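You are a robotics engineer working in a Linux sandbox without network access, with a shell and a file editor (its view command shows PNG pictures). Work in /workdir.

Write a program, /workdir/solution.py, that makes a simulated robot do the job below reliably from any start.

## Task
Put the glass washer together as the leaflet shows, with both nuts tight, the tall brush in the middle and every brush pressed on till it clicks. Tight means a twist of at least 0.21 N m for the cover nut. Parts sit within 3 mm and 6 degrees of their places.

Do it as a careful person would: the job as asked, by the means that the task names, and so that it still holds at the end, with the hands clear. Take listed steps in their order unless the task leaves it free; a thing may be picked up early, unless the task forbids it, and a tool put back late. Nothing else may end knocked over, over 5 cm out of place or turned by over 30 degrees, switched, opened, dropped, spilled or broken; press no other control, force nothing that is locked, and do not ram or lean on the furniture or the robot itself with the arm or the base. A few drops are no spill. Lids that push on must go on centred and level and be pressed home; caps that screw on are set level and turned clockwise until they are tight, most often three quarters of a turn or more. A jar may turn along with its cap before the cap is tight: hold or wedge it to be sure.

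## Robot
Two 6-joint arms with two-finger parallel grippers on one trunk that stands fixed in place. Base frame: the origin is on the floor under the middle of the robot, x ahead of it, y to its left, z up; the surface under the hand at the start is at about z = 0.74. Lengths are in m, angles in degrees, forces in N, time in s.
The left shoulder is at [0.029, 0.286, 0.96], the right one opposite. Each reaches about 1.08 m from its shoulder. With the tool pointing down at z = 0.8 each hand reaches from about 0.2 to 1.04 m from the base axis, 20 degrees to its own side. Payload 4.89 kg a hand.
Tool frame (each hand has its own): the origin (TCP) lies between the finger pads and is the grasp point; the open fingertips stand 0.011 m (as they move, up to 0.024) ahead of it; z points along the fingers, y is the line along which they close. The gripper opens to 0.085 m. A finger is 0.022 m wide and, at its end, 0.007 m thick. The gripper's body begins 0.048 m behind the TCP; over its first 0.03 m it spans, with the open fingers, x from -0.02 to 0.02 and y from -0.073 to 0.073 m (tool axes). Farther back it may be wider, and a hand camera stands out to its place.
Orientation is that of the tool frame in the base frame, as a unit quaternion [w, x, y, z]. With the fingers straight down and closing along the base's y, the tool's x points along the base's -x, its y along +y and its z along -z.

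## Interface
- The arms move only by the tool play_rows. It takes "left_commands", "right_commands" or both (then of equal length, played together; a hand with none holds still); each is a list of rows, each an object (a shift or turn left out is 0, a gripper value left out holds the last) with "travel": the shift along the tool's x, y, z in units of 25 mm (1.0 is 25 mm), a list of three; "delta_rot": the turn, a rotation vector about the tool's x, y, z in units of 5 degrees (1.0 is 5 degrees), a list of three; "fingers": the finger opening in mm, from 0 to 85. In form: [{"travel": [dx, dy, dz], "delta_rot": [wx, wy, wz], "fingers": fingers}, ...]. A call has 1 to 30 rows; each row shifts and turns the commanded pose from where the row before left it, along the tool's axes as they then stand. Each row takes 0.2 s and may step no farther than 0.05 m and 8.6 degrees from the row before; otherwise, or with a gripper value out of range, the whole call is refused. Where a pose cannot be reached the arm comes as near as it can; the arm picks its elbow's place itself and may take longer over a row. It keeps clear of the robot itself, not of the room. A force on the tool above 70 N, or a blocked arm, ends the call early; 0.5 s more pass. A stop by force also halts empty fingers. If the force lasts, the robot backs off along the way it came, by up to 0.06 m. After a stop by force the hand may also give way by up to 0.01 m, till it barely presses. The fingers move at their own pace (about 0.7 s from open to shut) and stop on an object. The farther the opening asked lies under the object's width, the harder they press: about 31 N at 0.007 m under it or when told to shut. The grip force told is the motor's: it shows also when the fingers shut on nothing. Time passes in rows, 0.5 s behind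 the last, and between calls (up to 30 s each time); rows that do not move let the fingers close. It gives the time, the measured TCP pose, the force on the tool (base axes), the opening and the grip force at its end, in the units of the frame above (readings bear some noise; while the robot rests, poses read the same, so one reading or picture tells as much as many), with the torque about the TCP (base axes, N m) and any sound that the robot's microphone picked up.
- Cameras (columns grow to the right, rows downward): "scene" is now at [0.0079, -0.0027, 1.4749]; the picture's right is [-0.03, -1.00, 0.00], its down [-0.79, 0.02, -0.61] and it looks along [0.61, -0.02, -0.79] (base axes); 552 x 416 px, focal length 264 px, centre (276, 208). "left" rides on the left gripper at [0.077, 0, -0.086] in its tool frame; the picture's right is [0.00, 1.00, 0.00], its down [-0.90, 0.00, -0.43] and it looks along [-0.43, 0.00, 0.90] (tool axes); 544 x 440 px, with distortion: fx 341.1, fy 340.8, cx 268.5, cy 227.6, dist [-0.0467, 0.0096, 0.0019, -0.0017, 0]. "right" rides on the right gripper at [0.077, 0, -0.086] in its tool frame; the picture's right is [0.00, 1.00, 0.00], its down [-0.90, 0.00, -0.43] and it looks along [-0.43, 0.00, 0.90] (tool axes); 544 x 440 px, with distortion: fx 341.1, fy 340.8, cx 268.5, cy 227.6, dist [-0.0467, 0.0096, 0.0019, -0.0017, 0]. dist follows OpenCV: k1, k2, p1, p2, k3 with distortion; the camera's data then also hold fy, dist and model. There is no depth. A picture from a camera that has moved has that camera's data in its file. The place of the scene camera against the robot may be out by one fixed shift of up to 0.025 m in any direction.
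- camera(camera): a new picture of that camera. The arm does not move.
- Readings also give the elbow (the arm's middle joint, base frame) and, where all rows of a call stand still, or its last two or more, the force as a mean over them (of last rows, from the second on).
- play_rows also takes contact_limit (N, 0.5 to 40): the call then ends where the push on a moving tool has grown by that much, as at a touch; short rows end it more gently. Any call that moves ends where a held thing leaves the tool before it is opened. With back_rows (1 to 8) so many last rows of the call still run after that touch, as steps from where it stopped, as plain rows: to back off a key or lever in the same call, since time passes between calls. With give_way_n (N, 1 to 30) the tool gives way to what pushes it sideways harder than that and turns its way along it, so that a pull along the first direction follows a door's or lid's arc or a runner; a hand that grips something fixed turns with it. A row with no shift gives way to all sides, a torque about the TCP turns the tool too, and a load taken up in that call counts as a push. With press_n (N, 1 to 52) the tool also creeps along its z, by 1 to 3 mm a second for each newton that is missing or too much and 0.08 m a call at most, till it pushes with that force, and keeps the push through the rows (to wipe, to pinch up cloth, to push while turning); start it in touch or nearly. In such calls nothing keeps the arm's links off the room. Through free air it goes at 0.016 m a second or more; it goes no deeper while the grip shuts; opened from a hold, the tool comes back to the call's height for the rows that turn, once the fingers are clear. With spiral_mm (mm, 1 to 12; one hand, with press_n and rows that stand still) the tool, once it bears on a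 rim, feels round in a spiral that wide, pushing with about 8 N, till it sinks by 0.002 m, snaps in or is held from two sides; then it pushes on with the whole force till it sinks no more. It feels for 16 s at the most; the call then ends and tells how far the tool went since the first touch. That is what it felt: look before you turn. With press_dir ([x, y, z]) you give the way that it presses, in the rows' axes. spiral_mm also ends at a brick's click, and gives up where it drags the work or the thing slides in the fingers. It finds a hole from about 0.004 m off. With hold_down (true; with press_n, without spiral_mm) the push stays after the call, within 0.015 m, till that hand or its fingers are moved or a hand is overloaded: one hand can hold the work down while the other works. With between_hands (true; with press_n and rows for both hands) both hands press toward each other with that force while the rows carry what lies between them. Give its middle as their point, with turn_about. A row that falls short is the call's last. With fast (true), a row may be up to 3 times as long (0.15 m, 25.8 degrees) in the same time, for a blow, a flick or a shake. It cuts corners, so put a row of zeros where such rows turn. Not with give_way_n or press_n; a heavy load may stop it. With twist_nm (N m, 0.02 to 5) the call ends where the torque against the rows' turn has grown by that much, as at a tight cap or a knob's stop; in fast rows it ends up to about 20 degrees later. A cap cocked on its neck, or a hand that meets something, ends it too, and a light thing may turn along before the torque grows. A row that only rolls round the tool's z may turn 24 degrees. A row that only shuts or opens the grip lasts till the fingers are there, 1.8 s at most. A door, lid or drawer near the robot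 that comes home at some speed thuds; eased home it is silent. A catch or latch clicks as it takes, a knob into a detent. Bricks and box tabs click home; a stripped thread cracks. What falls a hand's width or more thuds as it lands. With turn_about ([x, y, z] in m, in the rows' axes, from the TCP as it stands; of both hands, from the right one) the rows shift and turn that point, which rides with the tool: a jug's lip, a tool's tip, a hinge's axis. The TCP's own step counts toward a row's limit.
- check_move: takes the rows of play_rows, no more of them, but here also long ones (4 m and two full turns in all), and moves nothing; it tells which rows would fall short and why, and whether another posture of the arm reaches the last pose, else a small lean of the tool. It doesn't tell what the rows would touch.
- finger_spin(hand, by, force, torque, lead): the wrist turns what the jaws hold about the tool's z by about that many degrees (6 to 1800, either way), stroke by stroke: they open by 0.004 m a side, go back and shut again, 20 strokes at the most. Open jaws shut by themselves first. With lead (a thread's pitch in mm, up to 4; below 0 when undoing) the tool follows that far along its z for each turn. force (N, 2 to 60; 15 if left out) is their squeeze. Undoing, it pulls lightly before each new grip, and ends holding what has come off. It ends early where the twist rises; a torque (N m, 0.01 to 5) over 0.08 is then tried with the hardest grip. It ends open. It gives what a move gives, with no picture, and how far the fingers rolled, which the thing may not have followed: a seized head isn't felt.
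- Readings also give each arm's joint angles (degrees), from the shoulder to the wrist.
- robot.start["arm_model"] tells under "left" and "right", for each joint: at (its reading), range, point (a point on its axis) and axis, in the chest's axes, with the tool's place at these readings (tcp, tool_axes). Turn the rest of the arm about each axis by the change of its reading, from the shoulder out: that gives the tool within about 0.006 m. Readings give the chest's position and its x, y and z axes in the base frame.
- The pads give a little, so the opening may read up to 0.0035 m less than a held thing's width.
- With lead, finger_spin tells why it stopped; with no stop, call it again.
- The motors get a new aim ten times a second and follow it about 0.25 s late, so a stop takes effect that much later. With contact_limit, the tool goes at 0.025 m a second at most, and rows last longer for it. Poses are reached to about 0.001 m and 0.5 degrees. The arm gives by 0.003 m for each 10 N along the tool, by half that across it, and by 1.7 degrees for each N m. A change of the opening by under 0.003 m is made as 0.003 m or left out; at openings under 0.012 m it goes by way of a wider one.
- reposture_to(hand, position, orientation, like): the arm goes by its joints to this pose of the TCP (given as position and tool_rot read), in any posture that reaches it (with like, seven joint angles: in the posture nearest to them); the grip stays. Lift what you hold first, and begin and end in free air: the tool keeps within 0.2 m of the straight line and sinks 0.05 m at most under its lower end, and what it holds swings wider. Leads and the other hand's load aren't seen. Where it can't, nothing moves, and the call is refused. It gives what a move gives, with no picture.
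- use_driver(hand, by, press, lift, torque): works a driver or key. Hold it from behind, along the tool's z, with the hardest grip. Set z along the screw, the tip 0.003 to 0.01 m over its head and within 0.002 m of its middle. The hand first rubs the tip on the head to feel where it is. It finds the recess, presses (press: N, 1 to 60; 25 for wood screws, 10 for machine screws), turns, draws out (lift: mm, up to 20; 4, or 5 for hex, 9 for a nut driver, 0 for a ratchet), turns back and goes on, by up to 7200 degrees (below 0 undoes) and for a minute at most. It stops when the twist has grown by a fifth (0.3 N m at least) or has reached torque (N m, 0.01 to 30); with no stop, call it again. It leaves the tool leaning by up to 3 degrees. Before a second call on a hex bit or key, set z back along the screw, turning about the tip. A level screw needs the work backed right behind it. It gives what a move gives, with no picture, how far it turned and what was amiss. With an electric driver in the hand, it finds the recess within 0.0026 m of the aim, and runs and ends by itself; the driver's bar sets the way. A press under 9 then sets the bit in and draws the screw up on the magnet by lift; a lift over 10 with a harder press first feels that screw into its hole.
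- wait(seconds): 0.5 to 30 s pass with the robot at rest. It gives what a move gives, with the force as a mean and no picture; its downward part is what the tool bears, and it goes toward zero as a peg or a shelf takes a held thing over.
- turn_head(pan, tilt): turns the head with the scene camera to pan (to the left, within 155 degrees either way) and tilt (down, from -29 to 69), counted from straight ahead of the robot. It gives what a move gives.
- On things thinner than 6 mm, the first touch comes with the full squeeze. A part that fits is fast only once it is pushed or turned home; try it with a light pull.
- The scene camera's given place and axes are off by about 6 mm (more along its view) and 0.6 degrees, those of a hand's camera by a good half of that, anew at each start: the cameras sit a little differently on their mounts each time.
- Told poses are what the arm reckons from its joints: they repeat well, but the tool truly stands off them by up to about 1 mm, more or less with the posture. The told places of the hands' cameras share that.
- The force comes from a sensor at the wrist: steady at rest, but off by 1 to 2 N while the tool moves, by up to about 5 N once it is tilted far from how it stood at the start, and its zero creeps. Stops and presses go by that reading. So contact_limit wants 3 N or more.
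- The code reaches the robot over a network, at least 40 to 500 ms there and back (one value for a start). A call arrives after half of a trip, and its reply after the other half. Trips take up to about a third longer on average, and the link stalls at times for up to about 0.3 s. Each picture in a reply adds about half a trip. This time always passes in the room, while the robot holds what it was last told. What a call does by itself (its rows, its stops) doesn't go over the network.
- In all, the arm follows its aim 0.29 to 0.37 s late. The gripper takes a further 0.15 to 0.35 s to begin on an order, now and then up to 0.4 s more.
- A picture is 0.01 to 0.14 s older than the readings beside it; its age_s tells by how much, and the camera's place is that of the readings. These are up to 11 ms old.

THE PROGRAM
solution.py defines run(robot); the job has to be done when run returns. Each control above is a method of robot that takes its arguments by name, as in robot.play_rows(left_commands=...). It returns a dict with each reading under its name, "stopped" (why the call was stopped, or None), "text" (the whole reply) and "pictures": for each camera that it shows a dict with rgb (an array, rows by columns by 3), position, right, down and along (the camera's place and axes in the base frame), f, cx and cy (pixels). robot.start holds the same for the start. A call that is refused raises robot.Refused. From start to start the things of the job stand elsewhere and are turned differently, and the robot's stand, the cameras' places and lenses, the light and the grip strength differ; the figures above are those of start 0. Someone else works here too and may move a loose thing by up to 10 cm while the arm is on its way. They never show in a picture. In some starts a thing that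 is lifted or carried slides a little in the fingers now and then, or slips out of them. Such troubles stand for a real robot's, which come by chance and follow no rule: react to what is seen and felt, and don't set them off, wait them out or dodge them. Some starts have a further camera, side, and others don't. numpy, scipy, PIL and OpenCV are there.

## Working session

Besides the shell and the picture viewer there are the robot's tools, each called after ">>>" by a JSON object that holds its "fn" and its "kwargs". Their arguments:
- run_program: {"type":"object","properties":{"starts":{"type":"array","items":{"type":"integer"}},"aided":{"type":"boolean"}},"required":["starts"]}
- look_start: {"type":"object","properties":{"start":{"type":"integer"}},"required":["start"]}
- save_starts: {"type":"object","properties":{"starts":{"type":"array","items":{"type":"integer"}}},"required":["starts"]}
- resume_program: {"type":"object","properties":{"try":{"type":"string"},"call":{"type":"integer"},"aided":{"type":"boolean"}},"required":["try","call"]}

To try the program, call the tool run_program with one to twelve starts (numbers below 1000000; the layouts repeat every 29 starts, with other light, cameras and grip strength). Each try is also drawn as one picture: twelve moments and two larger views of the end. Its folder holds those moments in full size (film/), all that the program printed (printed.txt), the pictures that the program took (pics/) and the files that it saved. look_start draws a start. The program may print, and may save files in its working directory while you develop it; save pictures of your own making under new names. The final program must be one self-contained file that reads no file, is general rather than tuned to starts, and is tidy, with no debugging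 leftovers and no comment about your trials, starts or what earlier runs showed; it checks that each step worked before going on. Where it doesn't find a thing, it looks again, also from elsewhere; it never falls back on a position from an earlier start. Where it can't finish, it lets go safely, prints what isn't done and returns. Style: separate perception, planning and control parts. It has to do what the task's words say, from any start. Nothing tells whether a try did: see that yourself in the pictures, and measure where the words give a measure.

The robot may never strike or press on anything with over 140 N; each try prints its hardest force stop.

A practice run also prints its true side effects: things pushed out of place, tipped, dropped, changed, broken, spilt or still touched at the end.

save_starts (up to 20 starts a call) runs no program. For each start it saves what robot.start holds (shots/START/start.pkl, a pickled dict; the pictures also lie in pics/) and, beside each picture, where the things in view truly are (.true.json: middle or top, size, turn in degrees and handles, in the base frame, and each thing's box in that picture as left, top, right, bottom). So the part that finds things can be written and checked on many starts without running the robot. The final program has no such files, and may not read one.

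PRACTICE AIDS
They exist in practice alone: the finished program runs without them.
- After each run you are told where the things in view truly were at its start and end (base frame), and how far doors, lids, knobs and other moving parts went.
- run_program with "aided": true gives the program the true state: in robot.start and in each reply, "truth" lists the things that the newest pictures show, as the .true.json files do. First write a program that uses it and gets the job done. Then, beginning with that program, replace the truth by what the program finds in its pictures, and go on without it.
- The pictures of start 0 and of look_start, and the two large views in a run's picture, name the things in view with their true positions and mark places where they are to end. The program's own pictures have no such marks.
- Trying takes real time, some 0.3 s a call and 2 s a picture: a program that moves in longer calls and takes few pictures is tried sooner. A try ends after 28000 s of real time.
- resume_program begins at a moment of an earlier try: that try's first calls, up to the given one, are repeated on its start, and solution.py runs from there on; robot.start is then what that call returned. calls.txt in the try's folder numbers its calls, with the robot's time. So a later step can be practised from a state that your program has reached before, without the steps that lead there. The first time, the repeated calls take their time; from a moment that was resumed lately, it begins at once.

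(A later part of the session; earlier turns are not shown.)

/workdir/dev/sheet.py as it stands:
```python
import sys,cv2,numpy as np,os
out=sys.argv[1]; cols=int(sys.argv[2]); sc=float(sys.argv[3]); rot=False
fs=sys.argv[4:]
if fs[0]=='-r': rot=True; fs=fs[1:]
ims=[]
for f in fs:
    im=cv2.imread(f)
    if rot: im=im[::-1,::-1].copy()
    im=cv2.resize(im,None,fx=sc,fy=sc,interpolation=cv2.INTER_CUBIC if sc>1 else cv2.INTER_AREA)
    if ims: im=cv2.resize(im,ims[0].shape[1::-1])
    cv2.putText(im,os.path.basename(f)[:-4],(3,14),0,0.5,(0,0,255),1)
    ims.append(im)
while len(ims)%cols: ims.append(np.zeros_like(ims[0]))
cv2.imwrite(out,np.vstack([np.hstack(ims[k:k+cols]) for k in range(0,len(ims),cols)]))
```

>>> {"fn": "run_program", "kwargs": {"starts": [0], "aided": true}}

```text
start 0: the program ran to its end; ended at 88 s after 69 calls; force stops 0; side effects: none; picture: runs/005_start0/film.png
truly, at the start (base frame, m): glass washer base middle [0.571, -0.046, 0.767], turned -113.0 degrees; brush gear middle [0.606, 0.212, 0.769], turned 31.0 degrees; brush gear middle [0.42, 0.182, 0.769], turned 33.0 degrees; brush gear middle [0.603, -0.405, 0.769], turned 18.0 degrees; brush gear middle [0.436, -0.252, 0.769], turned 178.0 degrees; brush gear middle [0.551, -0.252, 0.769], turned -56.0 degrees; gear cover middle [0.476, 0.398, 0.753], turned 172.0 degrees; tall brush middle [0.459, -0.461, 0.766], turned 164.0 degrees; short brush middle [0.785, -0.424, 0.766], turned -38.0 degrees; short brush middle [0.676, -0.27, 0.766], turned 37.0 degrees; short brush middle [0.673, 0.368, 0.766], turned 2.0 degrees; short brush middle [0.702, 0.51, 0.766], turned 52.0 degrees; cover nut middle [0.375, 0.091, 0.749], turned 6.0 degrees; cover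 nut middle [0.772, -0.213, 0.749], turned 178.0 degrees; leaflet middle [0.918, 0.031, 0.873], turned -90.0 degrees
truly, at the end (base frame, m): glass washer base middle [0.571, -0.046, 0.767], turned -113.0 degrees; brush gear middle [0.606, 0.212, 0.769], turned 31.0 degrees; brush gear middle [0.42, 0.182, 0.769], turned 33.0 degrees; brush gear middle [0.603, -0.405, 0.769], turned 18.0 degrees; brush gear middle [0.436, -0.252, 0.769], turned 178.0 degrees; brush gear middle [0.551, -0.252, 0.769], turned -56.0 degrees; gear cover middle [0.476, 0.398, 0.753], turned 172.0 degrees; tall brush middle [0.459, -0.461, 0.766], turned 164.0 degrees; short brush middle [0.785, -0.424, 0.766], turned -38.0 degrees; short brush middle [0.676, -0.27, 0.766], turned 37.0 degrees; short brush middle [0.673, 0.368, 0.766], turned 2.0 degrees; short brush middle [0.702, 0.51, 0.766], turned 52.0 degrees; cover nut middle [0.375, 0.091, 0.749], turned 6.0 degrees; cover nut middle [0.772, -0.213, 0.749], turned 178.0 degrees; leaflet middle [0.918, 0.031, 0.873], turned -90.0 degrees
-0.5] [ 0.1621 -0.      0.1621] F [0.2, 0.1, 0.2] J [8.9, 16.1, 0.0, 100.7, 116.8, 89.9, -81.3] t 45.4
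grip 0.0504 0.0 [0.4, 0.3, 0.2] 47.0
grip 0.0165 0.1 [0.4, 0.1, -0.1] 48.7
grip 0.0 22.5 [0.6, 0.4, -0.2] 50.1
grip 0.0852 0.1 [0.3, 0.5, -0.2] 52.0
move left [0.5  0.35 1.  ] err [2.  0.7 0.3] [-0.1146 -0.1146 -0.4584] F [0.3, -0.2, -0.1] J [-8.5, -5.3, 0.0, 116.4, 111.1, 89.9, -9.0] t 55.7
move right [ 0.519  -0.046   0.9449] err [ 1.1 -0.2 -0.1] [-0.4584  0.     -0.2292] F [0.4, -1.2, 0.8] J [26.2, 17.7, 0.0, 99.2, 116.8, 90.5, 26.4] t 58.8
move right [ 0.6027 -0.046   0.8695] err [-0.7612  0.     -0.5427] [ 0.1367 -0.0419  0.0871] F [-0.3, -0.5, 0.0] J [19.8, 41.1, 0.0, 71.6, 89.0, 81.7, 17.9] t 60.5
move right [ 0.5119 -0.046   0.8795] err [0.7401 0.     0.7152] [-0.0299 -0.0605  0.2273] F [1.0, 0.9, 0.8] J [29.4, 19.5, 0.0, 114.0, 146.5, 97.3, 28.4] t 62.3
move right [ 0.5579 -0.0687  0.8907] err [ 0.2     0.2899 -0.32  ] [ 0.1413  0.2139 -0.0978] F [-0.2, 0.2, -0.2] J [22.5, 23.4, 0.0, 100.3, 123.6, 89.9, -37.5] t 64.8
move right [ 0.5841 -0.0687  0.8907] err [-0.5     0.2899 -0.32  ] [-0.1985  0.1146 -0.2572] F [0.0, -0.4, 0.0] J [21.7, 25.9, 0.0, 96.4, 122.1, 90.1, -98.1] t 67.2
move right [ 0.5555 -0.0191  0.9496] err [-0.3929 -0.259   0.6475] [ 0.3398 -0.1246  0.1062] F [-0.5, 0.1, 1.5] J [36.0, 26.6, 0.0, 88.4, 112.5, 114.7, -83.5] t 68.9
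move right [ 0.5741 -0.0465  0.8933] err [ 0.3445 -0.5612  0.1163] [-0.18   -0.1231  0.0768] F [-0.5, 1.0, 0.6] J [26.1, 24.4, 0.0, 101.5, 134.0, 96.2, -144.3] t 71.1
move right [ 0.5363 -0.106   0.8739] err [-0.4356  0.3405 -0.2757] [-0.0704  0.4035  0.007 ] F [0.5, 0.6, 0.5] J [13.6, 16.4, 0.0, 121.3, 151.3, 75.7, -44.7] t 74.9
move right [ 0.5525 -0.0275  0.8907] err [-0.3738 -0.2262  0.28  ] [-0.1315 -0.3175 -0.0282] F [0.2, -0.4, 1.0] J [26.3, 25.6, 0.0, 96.9, 122.7, 90.2, 71.4] t 78.6
move right [ 0.571  -0.0545  0.893 ] err [0.7    0.2256 0.0531] [ 0.0446  0.091  -0.0698] F [1.1, -0.2, 1.3] J [17.6, 22.8, 0.0, 103.7, 131.1, 75.6, 108.3] t 80.6
move right [ 0.562  -0.046   0.8546] err [ 0.1 -0.2 -0.6] [ 0.     -0.1146  0.2292] F [0.9, 0.4, 1.2] J [24.3, 28.1, 0.0, 99.5, 127.7, 90.0, 24.1] t 83.9
move right [ 0.6  -0.15  0.95] err [-0.3 -0.6  0.5] [ 0.2292 -0.2292  0.1146] F [0.0, 0.2, 0.7] J [13.6, 18.5, 0.0, 97.4, 116.1, 89.9, 13.5] t 85.5
move right [ 0.7062 -0.1891  0.8143] err [-1.3327 -0.2373 -0.6793] [-0.1531  0.6286 -0.2106] F [0.6, 1.2, 2.6] J [16.6, 41.4, 0.0, 109.0, 185.5, 113.6, 29.1] t 87.5
```

```bash
cd /workdir/runs/; ls; cd 005*; cut -c1-200 printed.txt | grep -v '^grip' | awk '{$1=$1};1' | cut -c1-170 | head -40;  python3 ../../dev/sheet.py /tmp/a.png 3 1.2 -r base_side.png gear_side.png brush_side.png nut_side.png grip_y.png grip_x.png grip_x50.png grip_x16.png grip_x0.png
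```

```text
003_start3
004_start0
005_start0
move left [ 0.519 -0.046 0.9449] err [ 0. -0.2 -0.1] [0.1146 0. 0. ] F [0.3, 0.6, -0.1] J [33.7, 25.3, 0.0, 88.4, 113.6, 90.1, 33.7] t 1.9
move left [ 0.6027 -0.046 0.8695] err [-0.7612 -0.1 0.0573] [-0.1366 -0.1785 -0.087 ] F [0.0, 0.5, 0.6] J [26.2, 48.2, 0.0, 59.1, 84.6, 79.2, 23.9] t 3.6
move left [ 0.5119 -0.046 0.8795] err [0.7401 0.1 0.8152] [0.0687 0.1816 0.3557] F [-0.1, -0.4, -0.3] J [37.4, 26.7, 0.0, 102.2, 140.6, 99.1, 36.7] t 5.4
move left [ 0.5579 -0.0233 0.8907] err [-0.5 -0.6899 -0.32 ] [ 0. 0. -0.1006] F [-0.3, 0.0, 0.3] J [30.1, 30.1, 0.0, 89.8, 119.9, 90.0, -29.9] t 7.9
move left [ 0.5841 -0.0233 0.8907] err [ 0.2 0.2101 -0.42 ] [0.0992 0.0573 0.0015] F [-0.4, -0.4, -0.2] J [28.9, 32.5, 0.0, 85.7, 118.1, 90.0, -91.1] t 10.3
move left [ 0.5555 -0.0729 0.9496] err [-0.1929 -0.641 0.4475] [-0.4518 0.0692 -0.0814] F [-0.8, 0.4, -0.3] J [42.0, 35.6, 0.0, 73.1, 103.5, 114.1, -76.9] t 11.9
move left [ 0.5741 -0.0455 0.8933] err [0.4445 0.2612 0.1163] [ 0.2937 -0.2277 0.0461] F [-0.4, -0.3, -0.2] J [33.5, 31.4, 0.0, 90.0, 128.8, 97.2, -136.9] t 14.2
move left [0.5363 0.014 0.8739] err [0.0644 0.6595 0.1243] [-0.114 -0.1417 0.0599] F [-0.1, -0.4, 0.0] J [23.3, 22.2, 0.0, 113.4, 152.1, 78.1, -35.0] t 18.0
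move left [ 0.5525 -0.0645 0.8907] err [ 0.0262 -0.3738 -0.22 ] [-0.0438 0.1058 -0.2273] F [0.0, 0.4, 0.1] J [33.3, 33.1, 0.0, 84.8, 117.8, 89.9, 78.1] t 21.6
move left [ 0.571 -0.0375 0.893 ] err [ 0.2 0.7744 -0.2469] [0.2071 0.0212 0.1607] F [-0.6, -0.3, -0.1] J [25.7, 29.0, 0.0, 94.6, 130.1, 76.7, 116.7] t 23.7
move left [ 0.562 -0.046 0.8546] err [-0.6 -0.1 0. ] [-0.3438 0.2292 -0.1146] F [-0.1, 0.1, 0.6] J [31.5, 34.7, 0.0, 88.2, 122.9, 89.7, 31.4] t 26.9
move left [0.4455 0.0073 0.829 ] err [-0.2974 -0.3727 0.3244] [ 0.1779 -0.1336 0.1832] F [-1.7, 0.1, -0.6] J [38.5, 37.4, 0.0, 134.3, 220.6, 102.1, 10.1] t 29.2
move left [0.4538 0.1408 0.9614] err [ 0.3182 0.4578 -0.3473] [-0.3388 0.0102 -0.263 ] F [-0.8, 0.3, -1.0] J [17.6, -5.2, 0.0, 137.2, 162.0, 87.0, -4.8] t 31.0
move left [0.555 0.2414 0.8189] err [-0.5996 0.8549 1.6075] [ 0.4727 -0.0745 0.1745] F [-2.1, 0.7, -0.2] J [-8.3, 36.8, 0.0, 144.7, 224.7, 62.2, -27.1] t 32.8
move left [0.556 0.368 0.83 ] err [ 0.2784 -0.3 -0.0548] [-0.1108 0.0977 -0.3045] F [-2.2, 0.6, -1.6] J [-15.8, 36.6, 0.0, 148.3, 233.7, 77.7, -10.5] t 34.5
move left [0.5 0.2 1. ] err [ 0.7 0.1 -0.4] [ 0. -0.1146 0.4584] F [0.0, 0.0, -0.1] J [10.7, 1.2, 0.0, 110.3, 111.5, 90.0, 11.1] t 36.9
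move right [ 0.6 -0.2 0.95] err [-0.7 0. -0.5] [0. 0. 0.] F [0.1, -0.6, 0.1] J [8.9, 16.0, 0.0, 100.9, 116.9, 90.0, 8.9] t 38.6
move left [0.6 0.0493 1.0627] err [ 0.1 -1.4839 -0.3055] [ 0.266 -0.137 0.0865] F [-1.1, 0.8, -1.1] J [2.1, 15.6, 0.0, 106.8, 127.1, 25.8, -85.0] t 42.2
move right [ 0.6 -0.2 0.95] err [ 0. 0.6 -0.5] [ 0.1621 -0. 0.1621] F [0.2, 0.1, 0.2] J [8.9, 16.1, 0.0, 100.7, 116.8, 89.9, -81.3] t 45.4
move left [0.5 0.35 1. ] err [2. 0.7 0.3] [-0.1146 -0.1146 -0.4584] F [0.3, -0.2, -0.1] J [-8.5, -5.3, 0.0, 116.4, 111.1, 89.9, -9.0] t 55.7
move right [ 0.519 -0.046 0.9449] err [ 1.1 -0.2 -0.1] [-0.4584 0. -0.2292] F [0.4, -1.2, 0.8] J [26.2, 17.7, 0.0, 99.2, 116.8, 90.5, 26.4] t 58.8
move right [ 0.6027 -0.046 0.8695] err [-0.7612 0. -0.5427] [ 0.1367 -0.0419 0.0871] F [-0.3, -0.5, 0.0] J [19.8, 41.1, 0.0, 71.6, 89.0, 81.7, 17.9] t 60.5
move right [ 0.5119 -0.046 0.8795] err [0.7401 0. 0.7152] [-0.0299 -0.0605 0.2273] F [1.0, 0.9, 0.8] J [29.4, 19.5, 0.0, 114.0, 146.5, 97.3, 28.4] t 62.3
move right [ 0.5579 -0.0687 0.8907] err [ 0.2 0.2899 -0.32 ] [ 0.1413 0.2139 -0.0978] F [-0.2, 0.2, -0.2] J [22.5, 23.4, 0.0, 100.3, 123.6, 89.9, -37.5] t 64.8
move right [ 0.5841 -0.0687 0.8907] err [-0.5 0.2899 -0.32 ] [-0.1985 0.1146 -0.2572] F [0.0, -0.4, 0.0] J [21.7, 25.9, 0.0, 96.4, 122.1, 90.1, -98.1] t 67.2
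move right [ 0.5555 -0.0191 0.9496] err [-0.3929 -0.259 0.6475] [ 0.3398 -0.1246 0.1062] F [-0.5, 0.1, 1.5] J [36.0, 26.6, 0.0, 88.4, 112.5, 114.7, -83.5] t 68.9
move right [ 0.5741 -0.0465 0.8933] err [ 0.3445 -0.5612 0.1163] [-0.18 -0.1231 0.0768] F [-0.5, 1.0, 0.6] J [26.1, 24.4, 0.0, 101.5, 134.0, 96.2, -144.3] t 71.1
move right [ 0.5363 -0.106 0.8739] err [-0.4356 0.3405 -0.2757] [-0.0704 0.4035 0.007 ] F [0.5, 0.6, 0.5] J [13.6, 16.4, 0.0, 121.3, 151.3, 75.7, -44.7] t 74.9
move right [ 0.5525 -0.0275 0.8907] err [-0.3738 -0.2262 0.28 ] [-0.1315 -0.3175 -0.0282] F [0.2, -0.4, 1.0] J [26.3, 25.6, 0.0, 96.9, 122.7, 90.2, 71.4] t 78.6
move right [ 0.571 -0.0545 0.893 ] err [0.7 0.2256 0.0531] [ 0.0446 0.091 -0.0698] F [1.1, -0.2, 1.3] J [17.6, 22.8, 0.0, 103.7, 131.1, 75.6, 108.3] t 80.6
move right [ 0.562 -0.046 0.8546] err [ 0.1 -0.2 -0.6] [ 0. -0.1146 0.2292] F [0.9, 0.4, 1.2] J [24.3, 28.1, 0.0, 99.5, 127.7, 90.0, 24.1] t 83.9
move right [ 0.6 -0.15 0.95] err [-0.3 -0.6 0.5] [ 0.2292 -0.2292 0.1146] F [0.0, 0.2, 0.7] J [13.6, 18.5, 0.0, 97.4, 116.1, 89.9, 13.5] t 85.5
move right [ 0.7062 -0.1891 0.8143] err [-1.3327 -0.2373 -0.6793] [-0.1531 0.6286 -0.2106] F [0.6, 1.2, 2.6] J [16.6, 41.4, 0.0, 109.0, 185.5, 113.6, 29.1] t 87.5
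```

View /tmp/a.png

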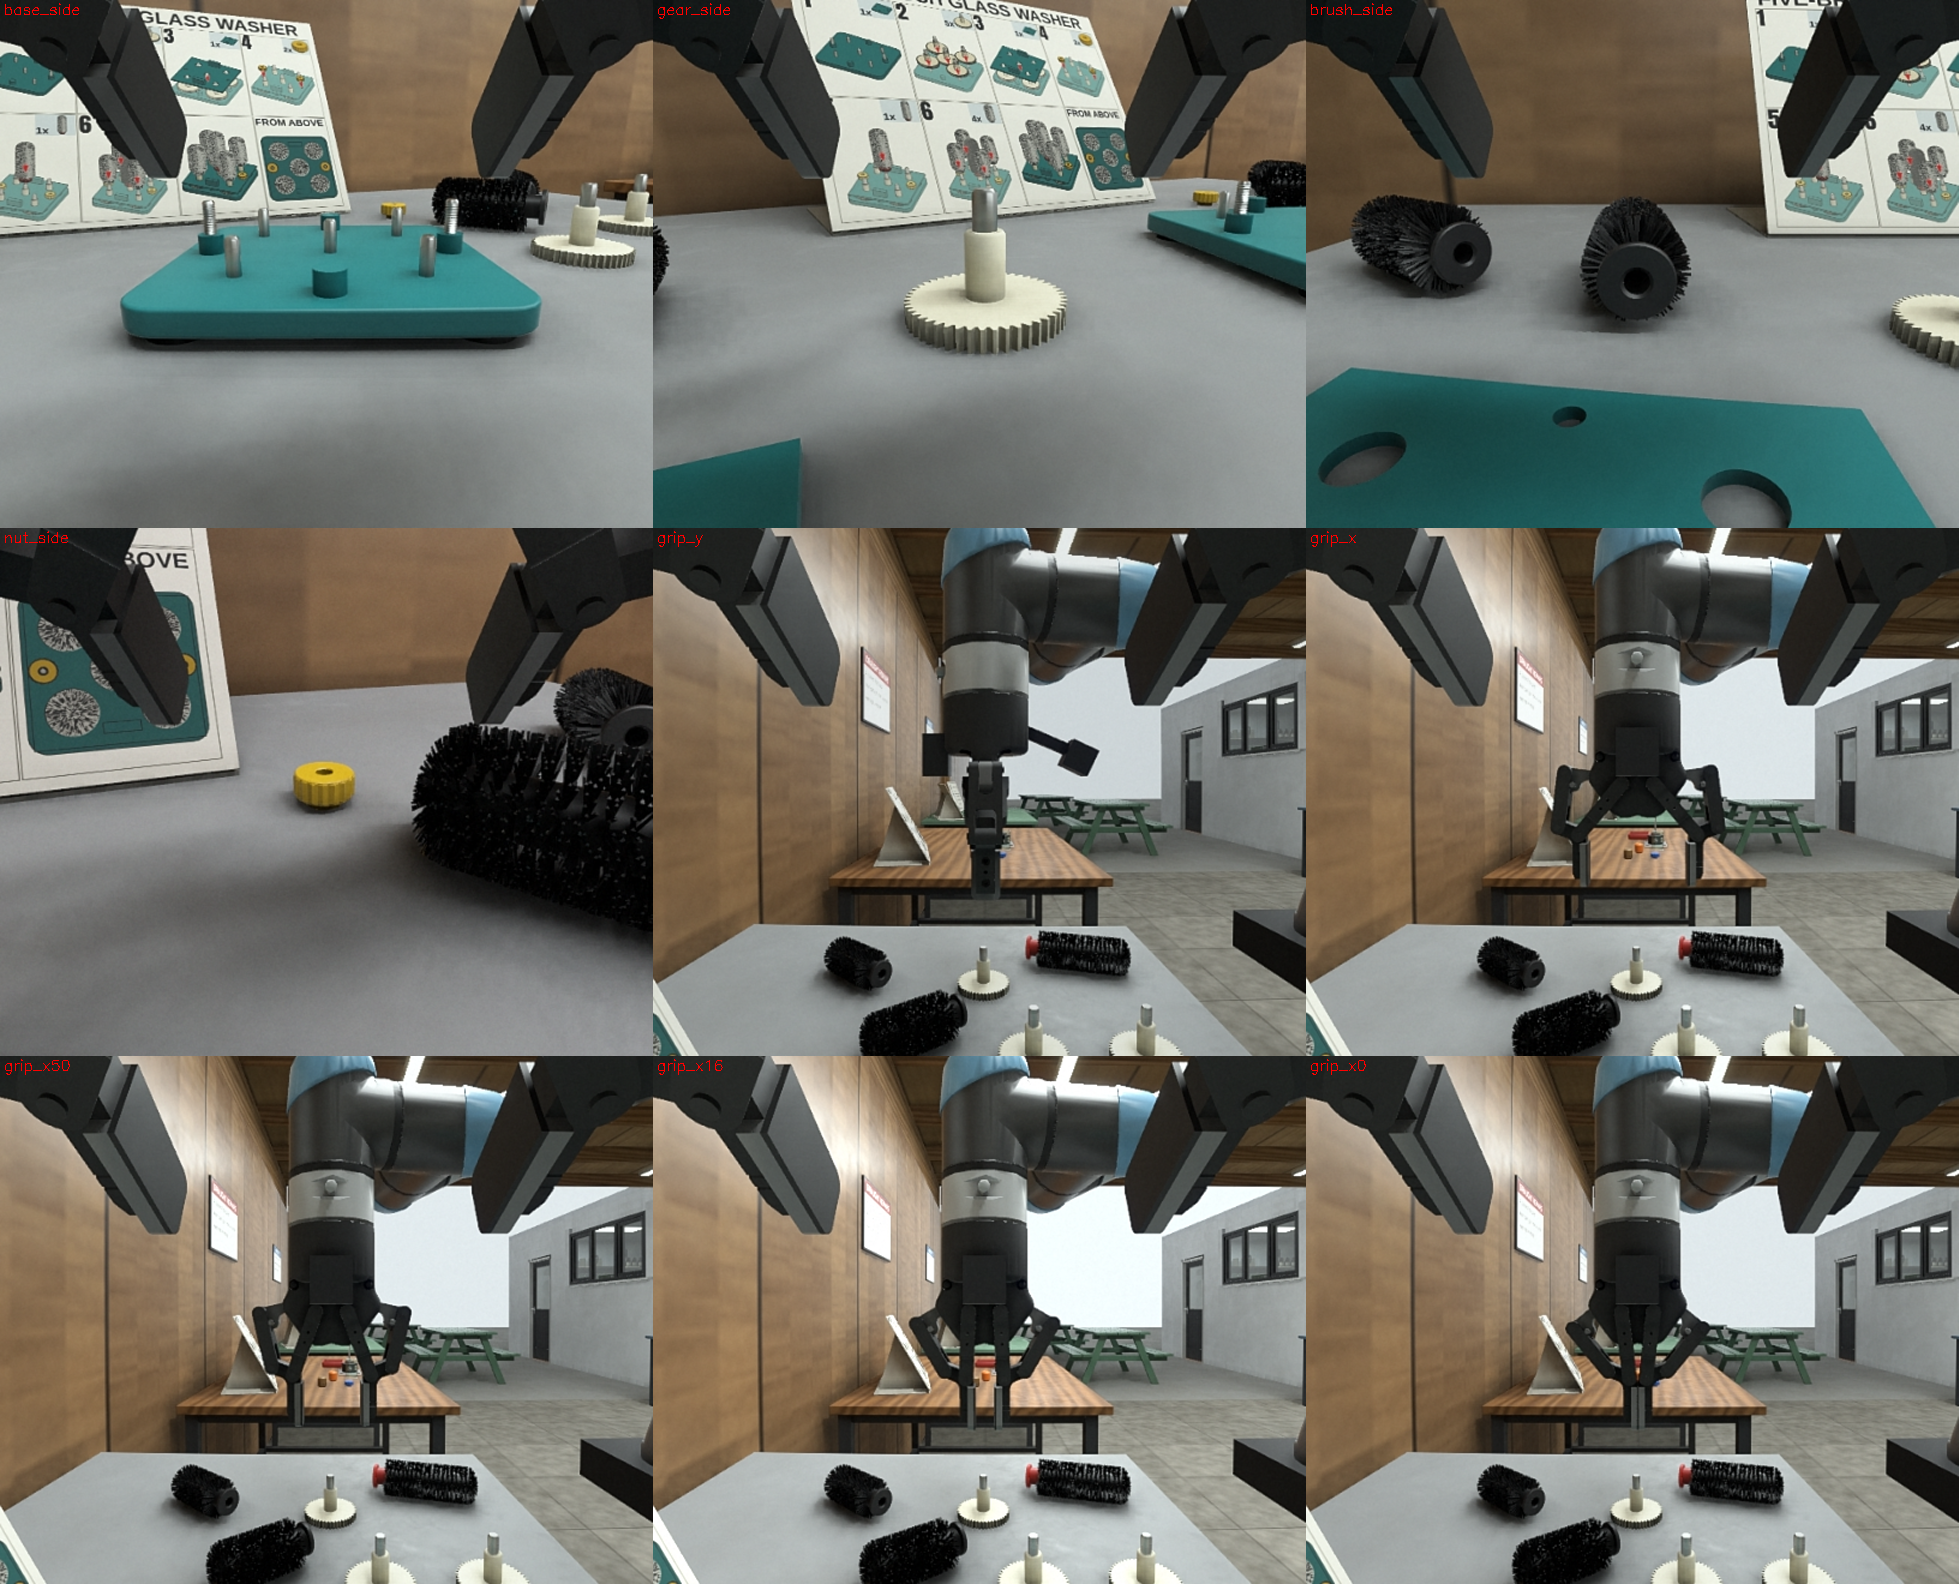

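```bash
cd /workdir; cat > dev/cam0.py <<'E'
import numpy as np, cv2, pickle
from scipy.spatial.transform import Rotation as Rot
from scipy.optimize import least_squares
from scipy import ndimage as ndi
np.set_printoptions(suppress=True, precision=4, linewidth=160)
class V:
    def __init__(s,f,hand=None):
        d=pickle.load(open(f,'rb')); s.d=d
        s.hand=hand or list(d['pictures'])[0]; p=d['pictures'][s.hand]
        s.rgb=p['rgb']; s.c0=np.array(p['position']); R=np.array([p['right'],p['down'],p['along']]).T
        u,_,v=np.linalg.svd(R); s.R0=u@v
        s.K=np.array([p['f'],p['fy'],p['cx'],p['cy']]); s.dist=np.array(p['dist']); s.set(np.zeros(6))
    def set(s,x):
        s.c=s.c0+s.R0@x[:3]; s.R=s.R0@Rot.from_rotvec(x[3:6]).as_matrix(); return s
    def proj(s,P):
        q=(np.asarray(P,float)-s.c)@s.R; x=q[...,0]/q[...,2]; y=q[...,1]/q[...,2]
        k1,k2,p1,p2,k3=s.dist; r=x*x+y*y; g=1+r*(k1+r*(k2+r*k3))
        return np.stack([(x*g+2*p1*x*y+p2*(r+2*x*x))*s.K[0]+s.K[2],(y*g+p1*(r+2*y*y)+2*p2*x*y)*s.K[1]+s.K[3]],-1)
    def ray(s,uv):
        K=np.array([[s.K[0],0,s.K[2]],[0,s.K[1],s.K[3]],[0,0,1]])
        n=cv2.undistortPoints(np.asarray(uv,float).reshape(-1,1,2),K,s.dist).reshape(-1,2)
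        return np.c_[n,np.ones(len(n))]@s.R.T
    def plane(s,uv,z):
        d=s.ray(uv); return s.c+d*((z-s.c[2])/d[:,2])[:,None]
E
python3 - <<'E'
import sys; sys.path.insert(0,'/workdir/dev')
from cam0 import *
v=V('/workdir/runs/005_start0/calL01.pkl')
im=v.rgb.astype(int)
t=im[...,1]-im[...,0]
row=220
xs=np.where(np.abs(np.diff((t[row]>25).astype(int))))[0]; print(xs)
for x in (xs[0],xs[-1]): print(im[row,x-5:x+7].T, t[row,x-5:x+7])
print(im[400:420,250:270].reshape(-1,3).std(0))
tiles=[]
for n in ['calL01','calL03','calR02','calR05']:
    v=V(f'/workdir/runs/005_start0/{n}.pkl')
    g=np.arange(-0.11,0.11,0.0003); a=np.radians(-113)
    X,Y=np.meshgrid(g,g)
    P=np.stack([0.571+np.cos(a)*X-np.sin(a)*Y,-0.046+np.sin(a)*X+np.cos(a)*Y,np.full_like(X,0.758)],-1)
    uv=v.proj(P).astype(np.float32)
    tiles.append(cv2.remap(v.rgb[:,:,::-1],uv[...,0],uv[...,1],cv2.INTER_CUBIC))
cv2.imwrite('/tmp/a.png',np.vstack([np.hstack(tiles[:2]),np.hstack(tiles[2:])]))
E
```

```text
[114 431]
[[146 144 144 143 141 133 106  98  93  89  90  89]
 [153 152 151 152 154 158 152 161 163 161 162 161]
 [154 152 151 152 154 159 153 161 164 162 163 162]] [ 7  8  7  9 13 25 46 63 70 72 72 72]
[[ 64  62  62  66  58  66 109 118 119 120 121 125]
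 [149 148 147 148 128 112 132 128 125 126 127 130]
 [151 149 149 149 129 113 133 130 126 126 126 130]] [85 86 85 82 70 46 23 10  6  6  6  5]
[5.1457 5.273  5.2844]
```

View /tmp/a.png

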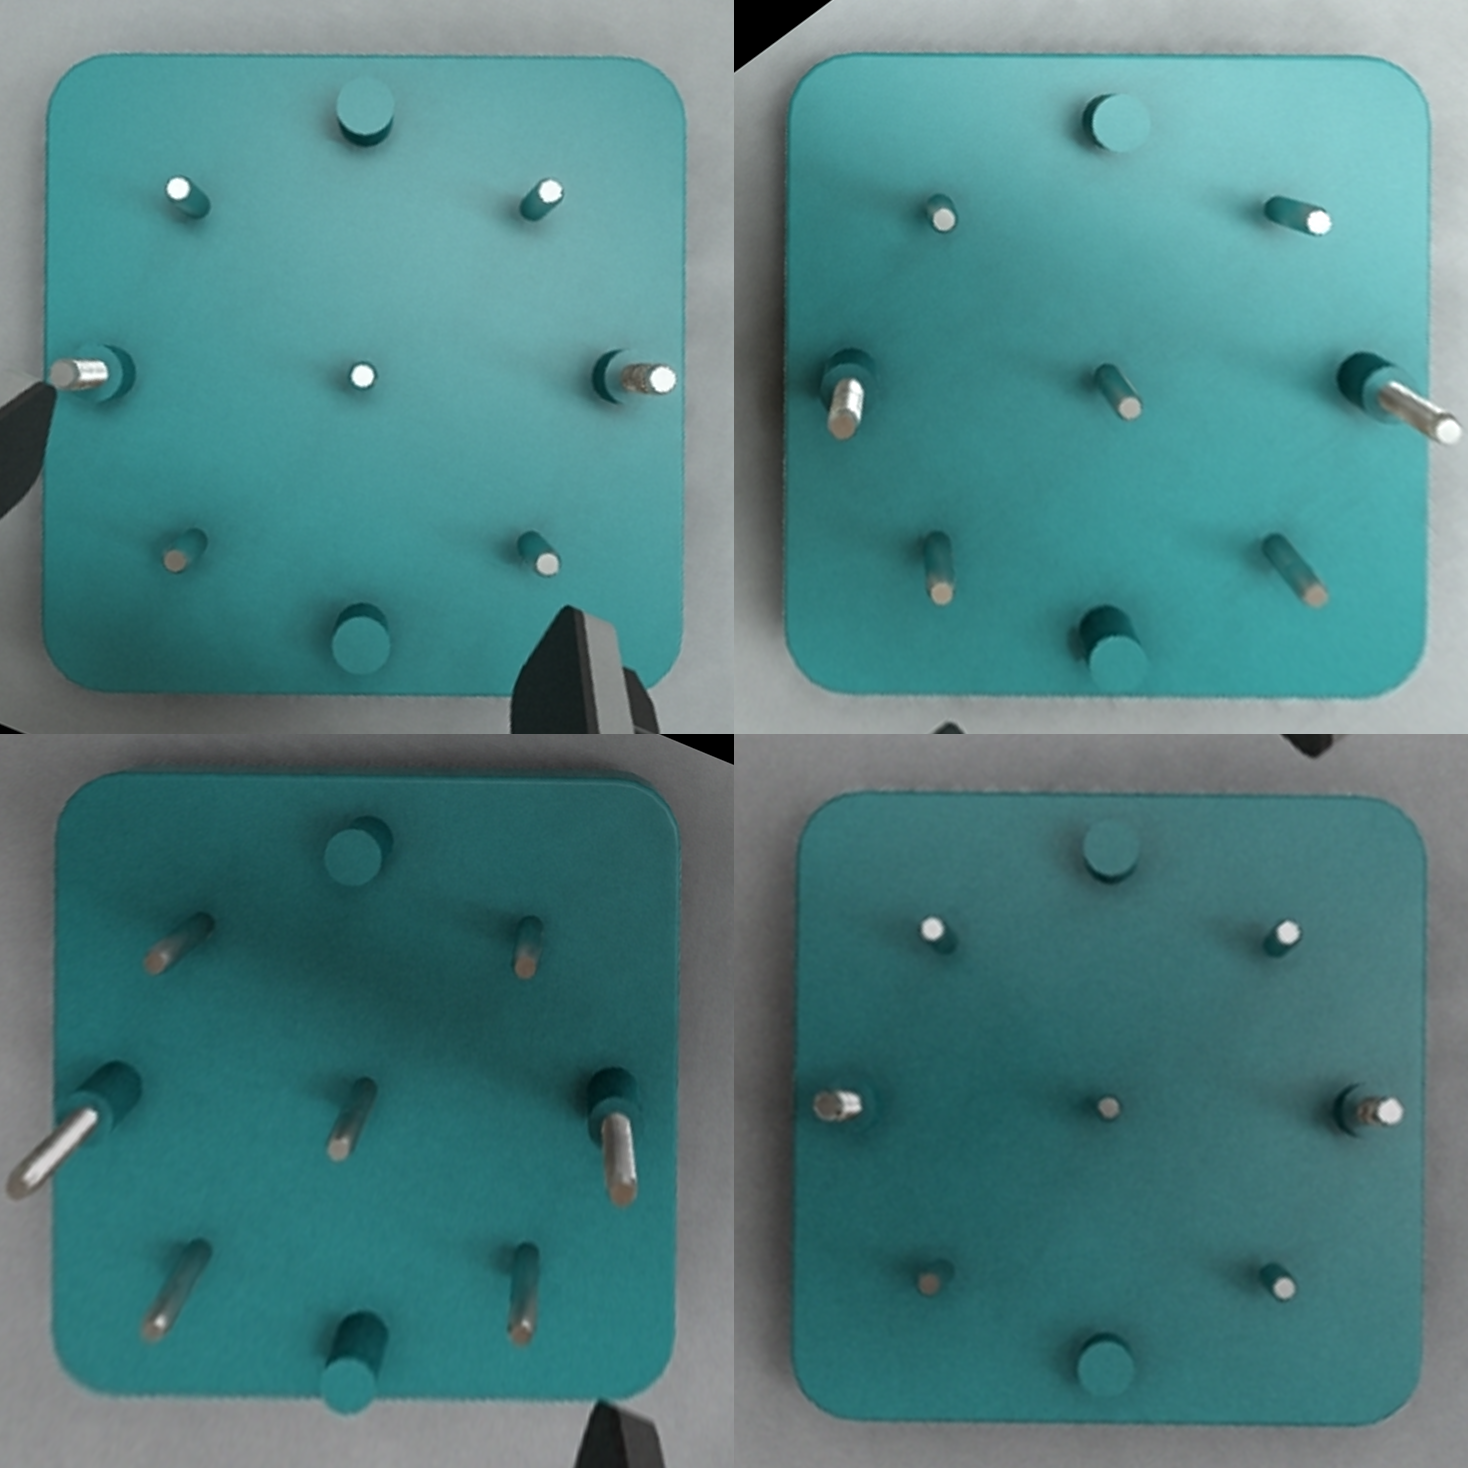

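```bash
cd /workdir; cat > dev/fit0.py <<'E'
import sys; sys.path.insert(0,'/workdir/dev')
from cam0 import *
def rsq(h,r,z,n=8):
    out=[]
    for k in range(4):
        a=np.radians(k*90+np.linspace(0,90,n)); c=(h-r)*np.sqrt(2)*np.array([np.cos(np.radians(k*90+45)),np.sin(np.radians(k*90+45))])
        out.append(np.c_[c[0]+r*np.cos(a),c[1]+r*np.sin(a),np.full(n,z)])
    return np.vstack(out)
def base(sh):
    h,r,z0,z1,b=sh
    return np.vstack([rsq(h-b,r-b,z1),rsq(h-0.293*b,r-0.293*b,z1-0.293*b),rsq(h,r,z1-b),rsq(h,r,z0+b),rsq(h-0.293*b,r-0.293*b,z0+0.293*b),rsq(h-b,r-b,z0)])
def place(P,x): 
    return P@Rot.from_rotvec([0,0,x[3]]).as_matrix().T+x[:3]
def hull(v,P,step=6):
    q=(P-v.c)@v.R; n=q[:,:2]/q[:,2:]
    idx=cv2.convexHull((n*1000).astype(np.float32),returnPoints=False,clockwise=False).ravel()
    I,J,W=[],[],[]
    for i,j in zip(idx,np.roll(idx,-1)):
        L=np.linalg.norm(n[i]-n[j])*341
        if L<1.5: continue
        m=max(1,int(L/step))
        for k in range(m): I.append(i);J.append(j);W.append((k+.5)/m)
    return np.array(I),np.array(J),np.array(W)[:,None]
def edges(F,uv,nrm,rng,mincon):
    s=np.arange(-rng-3,rng+3.01,0.5)
    pts=uv[:,None]+nrm[:,None]*s[None,:,None]
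    pr=ndi.map_coordinates(F,[pts[...,1],pts[...,0]],order=1,cval=np.nan)
    g=(pr[:,:-4]-pr[:,4:]); sc=s[2:-2]
    ok=np.isfinite(g).all(1); g=np.nan_to_num(g)
    k=g[:,4:-4].argmax(1)+4; r=np.arange(len(k))
    idx=k[:,None]+np.arange(-4,5); w=np.clip(g[r[:,None],idx]-0.3*g[r,k][:,None],0,None)
    pos=(w*sc[idx]).sum(1)/(w.sum(1)+1e-9)
    return uv+nrm*pos[:,None], ok&(g[r,k]>mincon)
def teal(v):
    im=v.rgb.astype(np.float32); return (im[...,1]+im[...,2])/2-im[...,0]
if __name__=='__main__':
  import glob
  for hand in 'LR':
    vs=[V(f) for f in sorted(glob.glob(f'/workdir/runs/005_start0/cal{hand}*.pkl'))]
    if hand=='L': vs.append(V('/workdir/runs/005_start0/base_side.pkl'))
    F=[teal(v) for v in vs]
    x=np.r_[0.571,-0.046,0.74,np.radians(-113),np.zeros(6),0.095,0.02,0.004,0.018,0.0015,0]
    for it,rng in enumerate([10,5,3,2,2]):
        data=[]
        for v,f in zip(vs,F):
            v.set(x[4:10]); P=place(base(x[10:15]),x); I,J,W=hull(v,P)
            uv=v.proj(P[I]*(1-W)+P[J]*W); t=v.proj(P[I]*(1-W-.01)+P[J]*(W+.01))-uv; t/=np.linalg.norm(t,axis=1)[:,None]
            n=np.c_[t[:,1],-t[:,0]]
            e,ok=edges(f,uv,n,rng,12); data.append((I[ok],J[ok],W[ok],e[ok],n[ok]))
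        def res(x,sep=False):
            P=place(base(x[10:15]),x); out=[]
            for v,(I,J,W,e,n) in zip(vs,data):
                v.set(x[4:10]); out.append(((v.proj(P[I]*(1-W)+P[J]*W)-e)*n).sum(1)+x[15])
            return out if sep else np.r_[np.concatenate(out),(x[2]-0.74)*1e6,(x[10]-0.095)*1e6,(x[14]-0.0015)*3e3]
        x=least_squares(res,x,loss='cauchy',f_scale=0.5,x_scale=np.r_[[1e-3]*15,0.1]).x
    print(hand,'pose',x[:3],np.degrees(x[3]),'cam',x[4:7]*1000,np.degrees(x[7:10]),'shape',x[10:15]*1000,x[15])
    print([round(float(np.median(np.abs(r))),2) for r in res(x,True)])
    np.save(f'/workdir/dev/he0_{hand}.npy',x)
    # per-view xy offsets
    for k,(v,(I,J,W,e,n)) in enumerate(zip(vs,data)):
        def r1(y):
            z=x.copy(); z[:4]+=y; P=place(base(x[10:15]),z); return ((v.proj(P[I]*(1-W)+P[J]*W)-e)*n).sum(1)+x[15]
        o=least_squares(r1,np.zeros(4),loss='cauchy',f_scale=0.5,x_scale=1e-3); print(k,len(I),np.round(o.x[:3]*1000,2),round(np.degrees(o.x[3]),2),round(np.median(np.abs(o.fun)),2))
E
python3 dev/fit0.py
```

```text
L pose [ 0.5714 -0.0462  0.74  ] -112.47340563492152 cam [-1.3244 -1.9096  1.642 ] [-0.0188  0.3266 -0.0503] shape [95.     20.1676  6.8269 20.1676  1.1084] -0.23921817678744434
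[0.08, 0.17, 0.08, 0.16, 0.13, 0.1, 0.08, 0.15, 0.18, 0.11, 0.16, 0.17]
0 135 [ 0.6  -0.16 -0.49] 0.01 0.2
1 170 [0.08 0.16 0.06] -0.01 0.05
2 152 [ 0.05 -0.05 -0.08] -0.0 0.07
3 164 [-0.18 -0.04 -0.01] -0.02 0.08
4 158 [ 0.05 -0.05 -0.03] -0.02 0.12
5 140 [-0.12  0.07  0.14] -0.0 0.05
6 164 [ 0.03 -0.02  0.06] 0.02 0.07
7 145 [-0.22 -0.63 -0.3 ] 0.02 0.18
8 160 [-0.18 -0.05 -0.04] 0.01 0.09
9 161 [ 0.05 -0.07  0.08] -0.0 0.06
10 180 [0.09 0.08 0.06] -0.0 0.05
11 128 [ 0.34 -0.03 -0.14] 0.14 0.14
R pose [ 0.5712 -0.0451  0.74  ] -112.8166983514589 cam [ 0.0825  2.1307 -1.3775] [-0.3322 -0.2796  0.376 ] shape [95.     20.087  16.0261 20.3272  2.2686] -0.00028543668954762475
[0.09, 0.14, 0.26, 0.12, 0.12, 0.18, 0.16, 0.25, 0.11, 0.18, 0.13]
0 133 [-0.16  0.05  0.06] -0.04 0.07
1 163 [-0.08  0.12 -0.1 ] -0.01 0.07
2 158 [ 0.23  0.07 -0.26] -0.03 0.1
3 155 [-0.12 -0.2   0.05] 0.02 0.1
4 163 [-0.18  0.12 -0.27] 0.01 0.14
5 138 [ 0.05  0.24 -0.23] 0.05 0.07
6 153 [0.15 0.01 0.05] 0.0 0.08
7 127 [-0.05 -0.25  0.33] 0.01 0.09
8 157 [0.01 0.12 0.05] -0.03 0.06
9 157 [-0.07 -0.2   0.13] 0.02 0.06
10 173 [ 0.03 -0.09  0.06] 0.01 0.05
```

```bash
cd /workdir; cat > dev/meas.py <<'E'
from fit0 import *
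def rect(v,o,ex,ey,xr,yr,res=0.0002,grid=10):
    gx=np.arange(xr[0],xr[1],res); gy=np.arange(yr[1],yr[0],-res)
    X,Y=np.meshgrid(gx,gy); P=np.array(o)+X[...,None]*np.array(ex)+Y[...,None]*np.array(ey)
    uv=v.proj(P).astype(np.float32); im=cv2.remap(v.rgb[:,:,::-1],uv[...,0],uv[...,1],cv2.INTER_CUBIC)
    ov=im.copy()
    for m in range(-200,200,grid):
        i=int(round((m/1000-xr[0])/res)); j=int(round((yr[1]-m/1000)/res))
        cv2.line(ov,(i,0),(i,im.shape[0]),(0,0,255),1); cv2.line(ov,(0,j),(im.shape[1],j),(0,0,255),1)
        cv2.putText(im,str(m),(i+2,12),0,0.4,(0,255,255)); cv2.putText(im,str(m),(0,j-2),0,0.4,(0,255,255))
    return cv2.addWeighted(im,0.75,ov,0.25,0)
def side(v,o,xr,yr,**k):
    d=np.array(o)-v.c; d[2]=0; d/=np.linalg.norm(d)
    return rect(v,o,np.cross(d,[0,0,1]),[0,0,1],xr,yr,**k)
xl=np.load('/workdir/dev/he0_L.npy'); xr_=np.load('/workdir/dev/he0_R.npy')
def load(n,run='005_start0'):
    v=V(f'/workdir/runs/{run}/{n}.pkl'); return v.set((xl if v.hand=='left' else xr_)[4:10])
def tile(ims):
    h=max(i.shape[0] for i in ims)
    return np.hstack([np.pad(i,((0,h-i.shape[0]),(0,4),(0,0))) for i in ims])
E
cd dev; python3 - <<'E'
from meas import *
# pins: triangulate blob centres
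vs=[load(f'calL{k:02d}') for k in (1,3,4,5,6,8,9,10)]
for name,p,rad in [('c',[0,0,.039],4)]+[('p',[a*.05,b*.05,.039],4) for a in(1,-1) for b in (1,-1)]:
    P=place(np.array([p]),xl)[0]
    A=np.zeros((3,3));b=np.zeros(3)
    for v in vs[:1]+vs[3:4]+vs[6:7]+vs[4:5]+vs[1:2]:
        uv=v.proj(P); t=teal(v); yy,xx=np.mgrid[:440,:544]
        m=((xx-uv[0])**2+(yy-uv[1])**2<100)
        w=np.clip(15-t,0,15)*m; c=np.array([(w*xx).sum(),(w*yy).sum()])/w.sum()
        d=v.ray(c)[0]; d/=np.linalg.norm(d); M=np.eye(3)-np.outer(d,d); A+=M; b+=M@v.c
    Q=np.linalg.solve(A,b); print(name,(Q-xl[:3])@Rot.from_rotvec([0,0,xl[3]]).as_matrix()*1000)
v=load('base_side'); R=Rot.from_rotvec([0,0,xl[3]]).as_matrix()
a=rect(v,xl[:3],R[:,0],[0,0,1],(-.1,.1),(0.01,.06),res=0.00013,grid=5)
g=side(load('gear_side'),[0.606,0.212,0.74],(-.04,.04),(-.01,.065),res=0.00013,grid=5)
n=side(load('nut_side'),[0.772,-0.213,0.74],(-.022,.022),(-.01,.03),res=0.00013,grid=5)
b=rect(load('brush_side'),[0.673-0.0575,0.366,0.766],[0,-1,0],[0,0,1],(-.03,.03),(-.03,.03),res=0.00013,grid=5)
r2=tile([g,n,b]); W=max(a.shape[1],r2.shape[1])
cv2.imwrite('/tmp/a.png',np.vstack([np.pad(i,((0,0),(0,W-i.shape[1]),(0,0))) for i in (a,r2)]))
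t1=rect(load('gear_top','004_start0'),[0.606,0.212,0.748],[0,-1,0],[1,0,0],(-.04,.04),(-.04,.04),res=0.00013,grid=5)
c,s=np.cos(np.radians(172)),np.sin(np.radians(172))
t2=rect(load('cover_top','004_start0'),[0.4755,0.398,0.744],[c,s,0],[-s,c,0],(-.095,.095),(-.095,.095),res=0.00022)
c,s=np.cos(np.radians(2)),np.sin(np.radians(2))
t3=rect(load('brush_top','004_start0'),[0.673,0.368,0.766],[s,-c,0],[c,s,0],(-.032,.032),(-.065,.065),res=0.00016,grid=5)
t3=np.clip(255*(t3/255.)**0.6,0,255).astype(np.uint8)
cv2.imwrite('/tmp/b.png',tile([t1,t2,t3]))
E
```

```text
c [-0.2326  0.0393 41.0838]
p [49.5308 49.7207 40.757 ]
p [ 49.4668 -49.6917  40.846 ]
p [-49.845   49.6676  40.9898]
p [-49.86   -49.529   41.0613]
```

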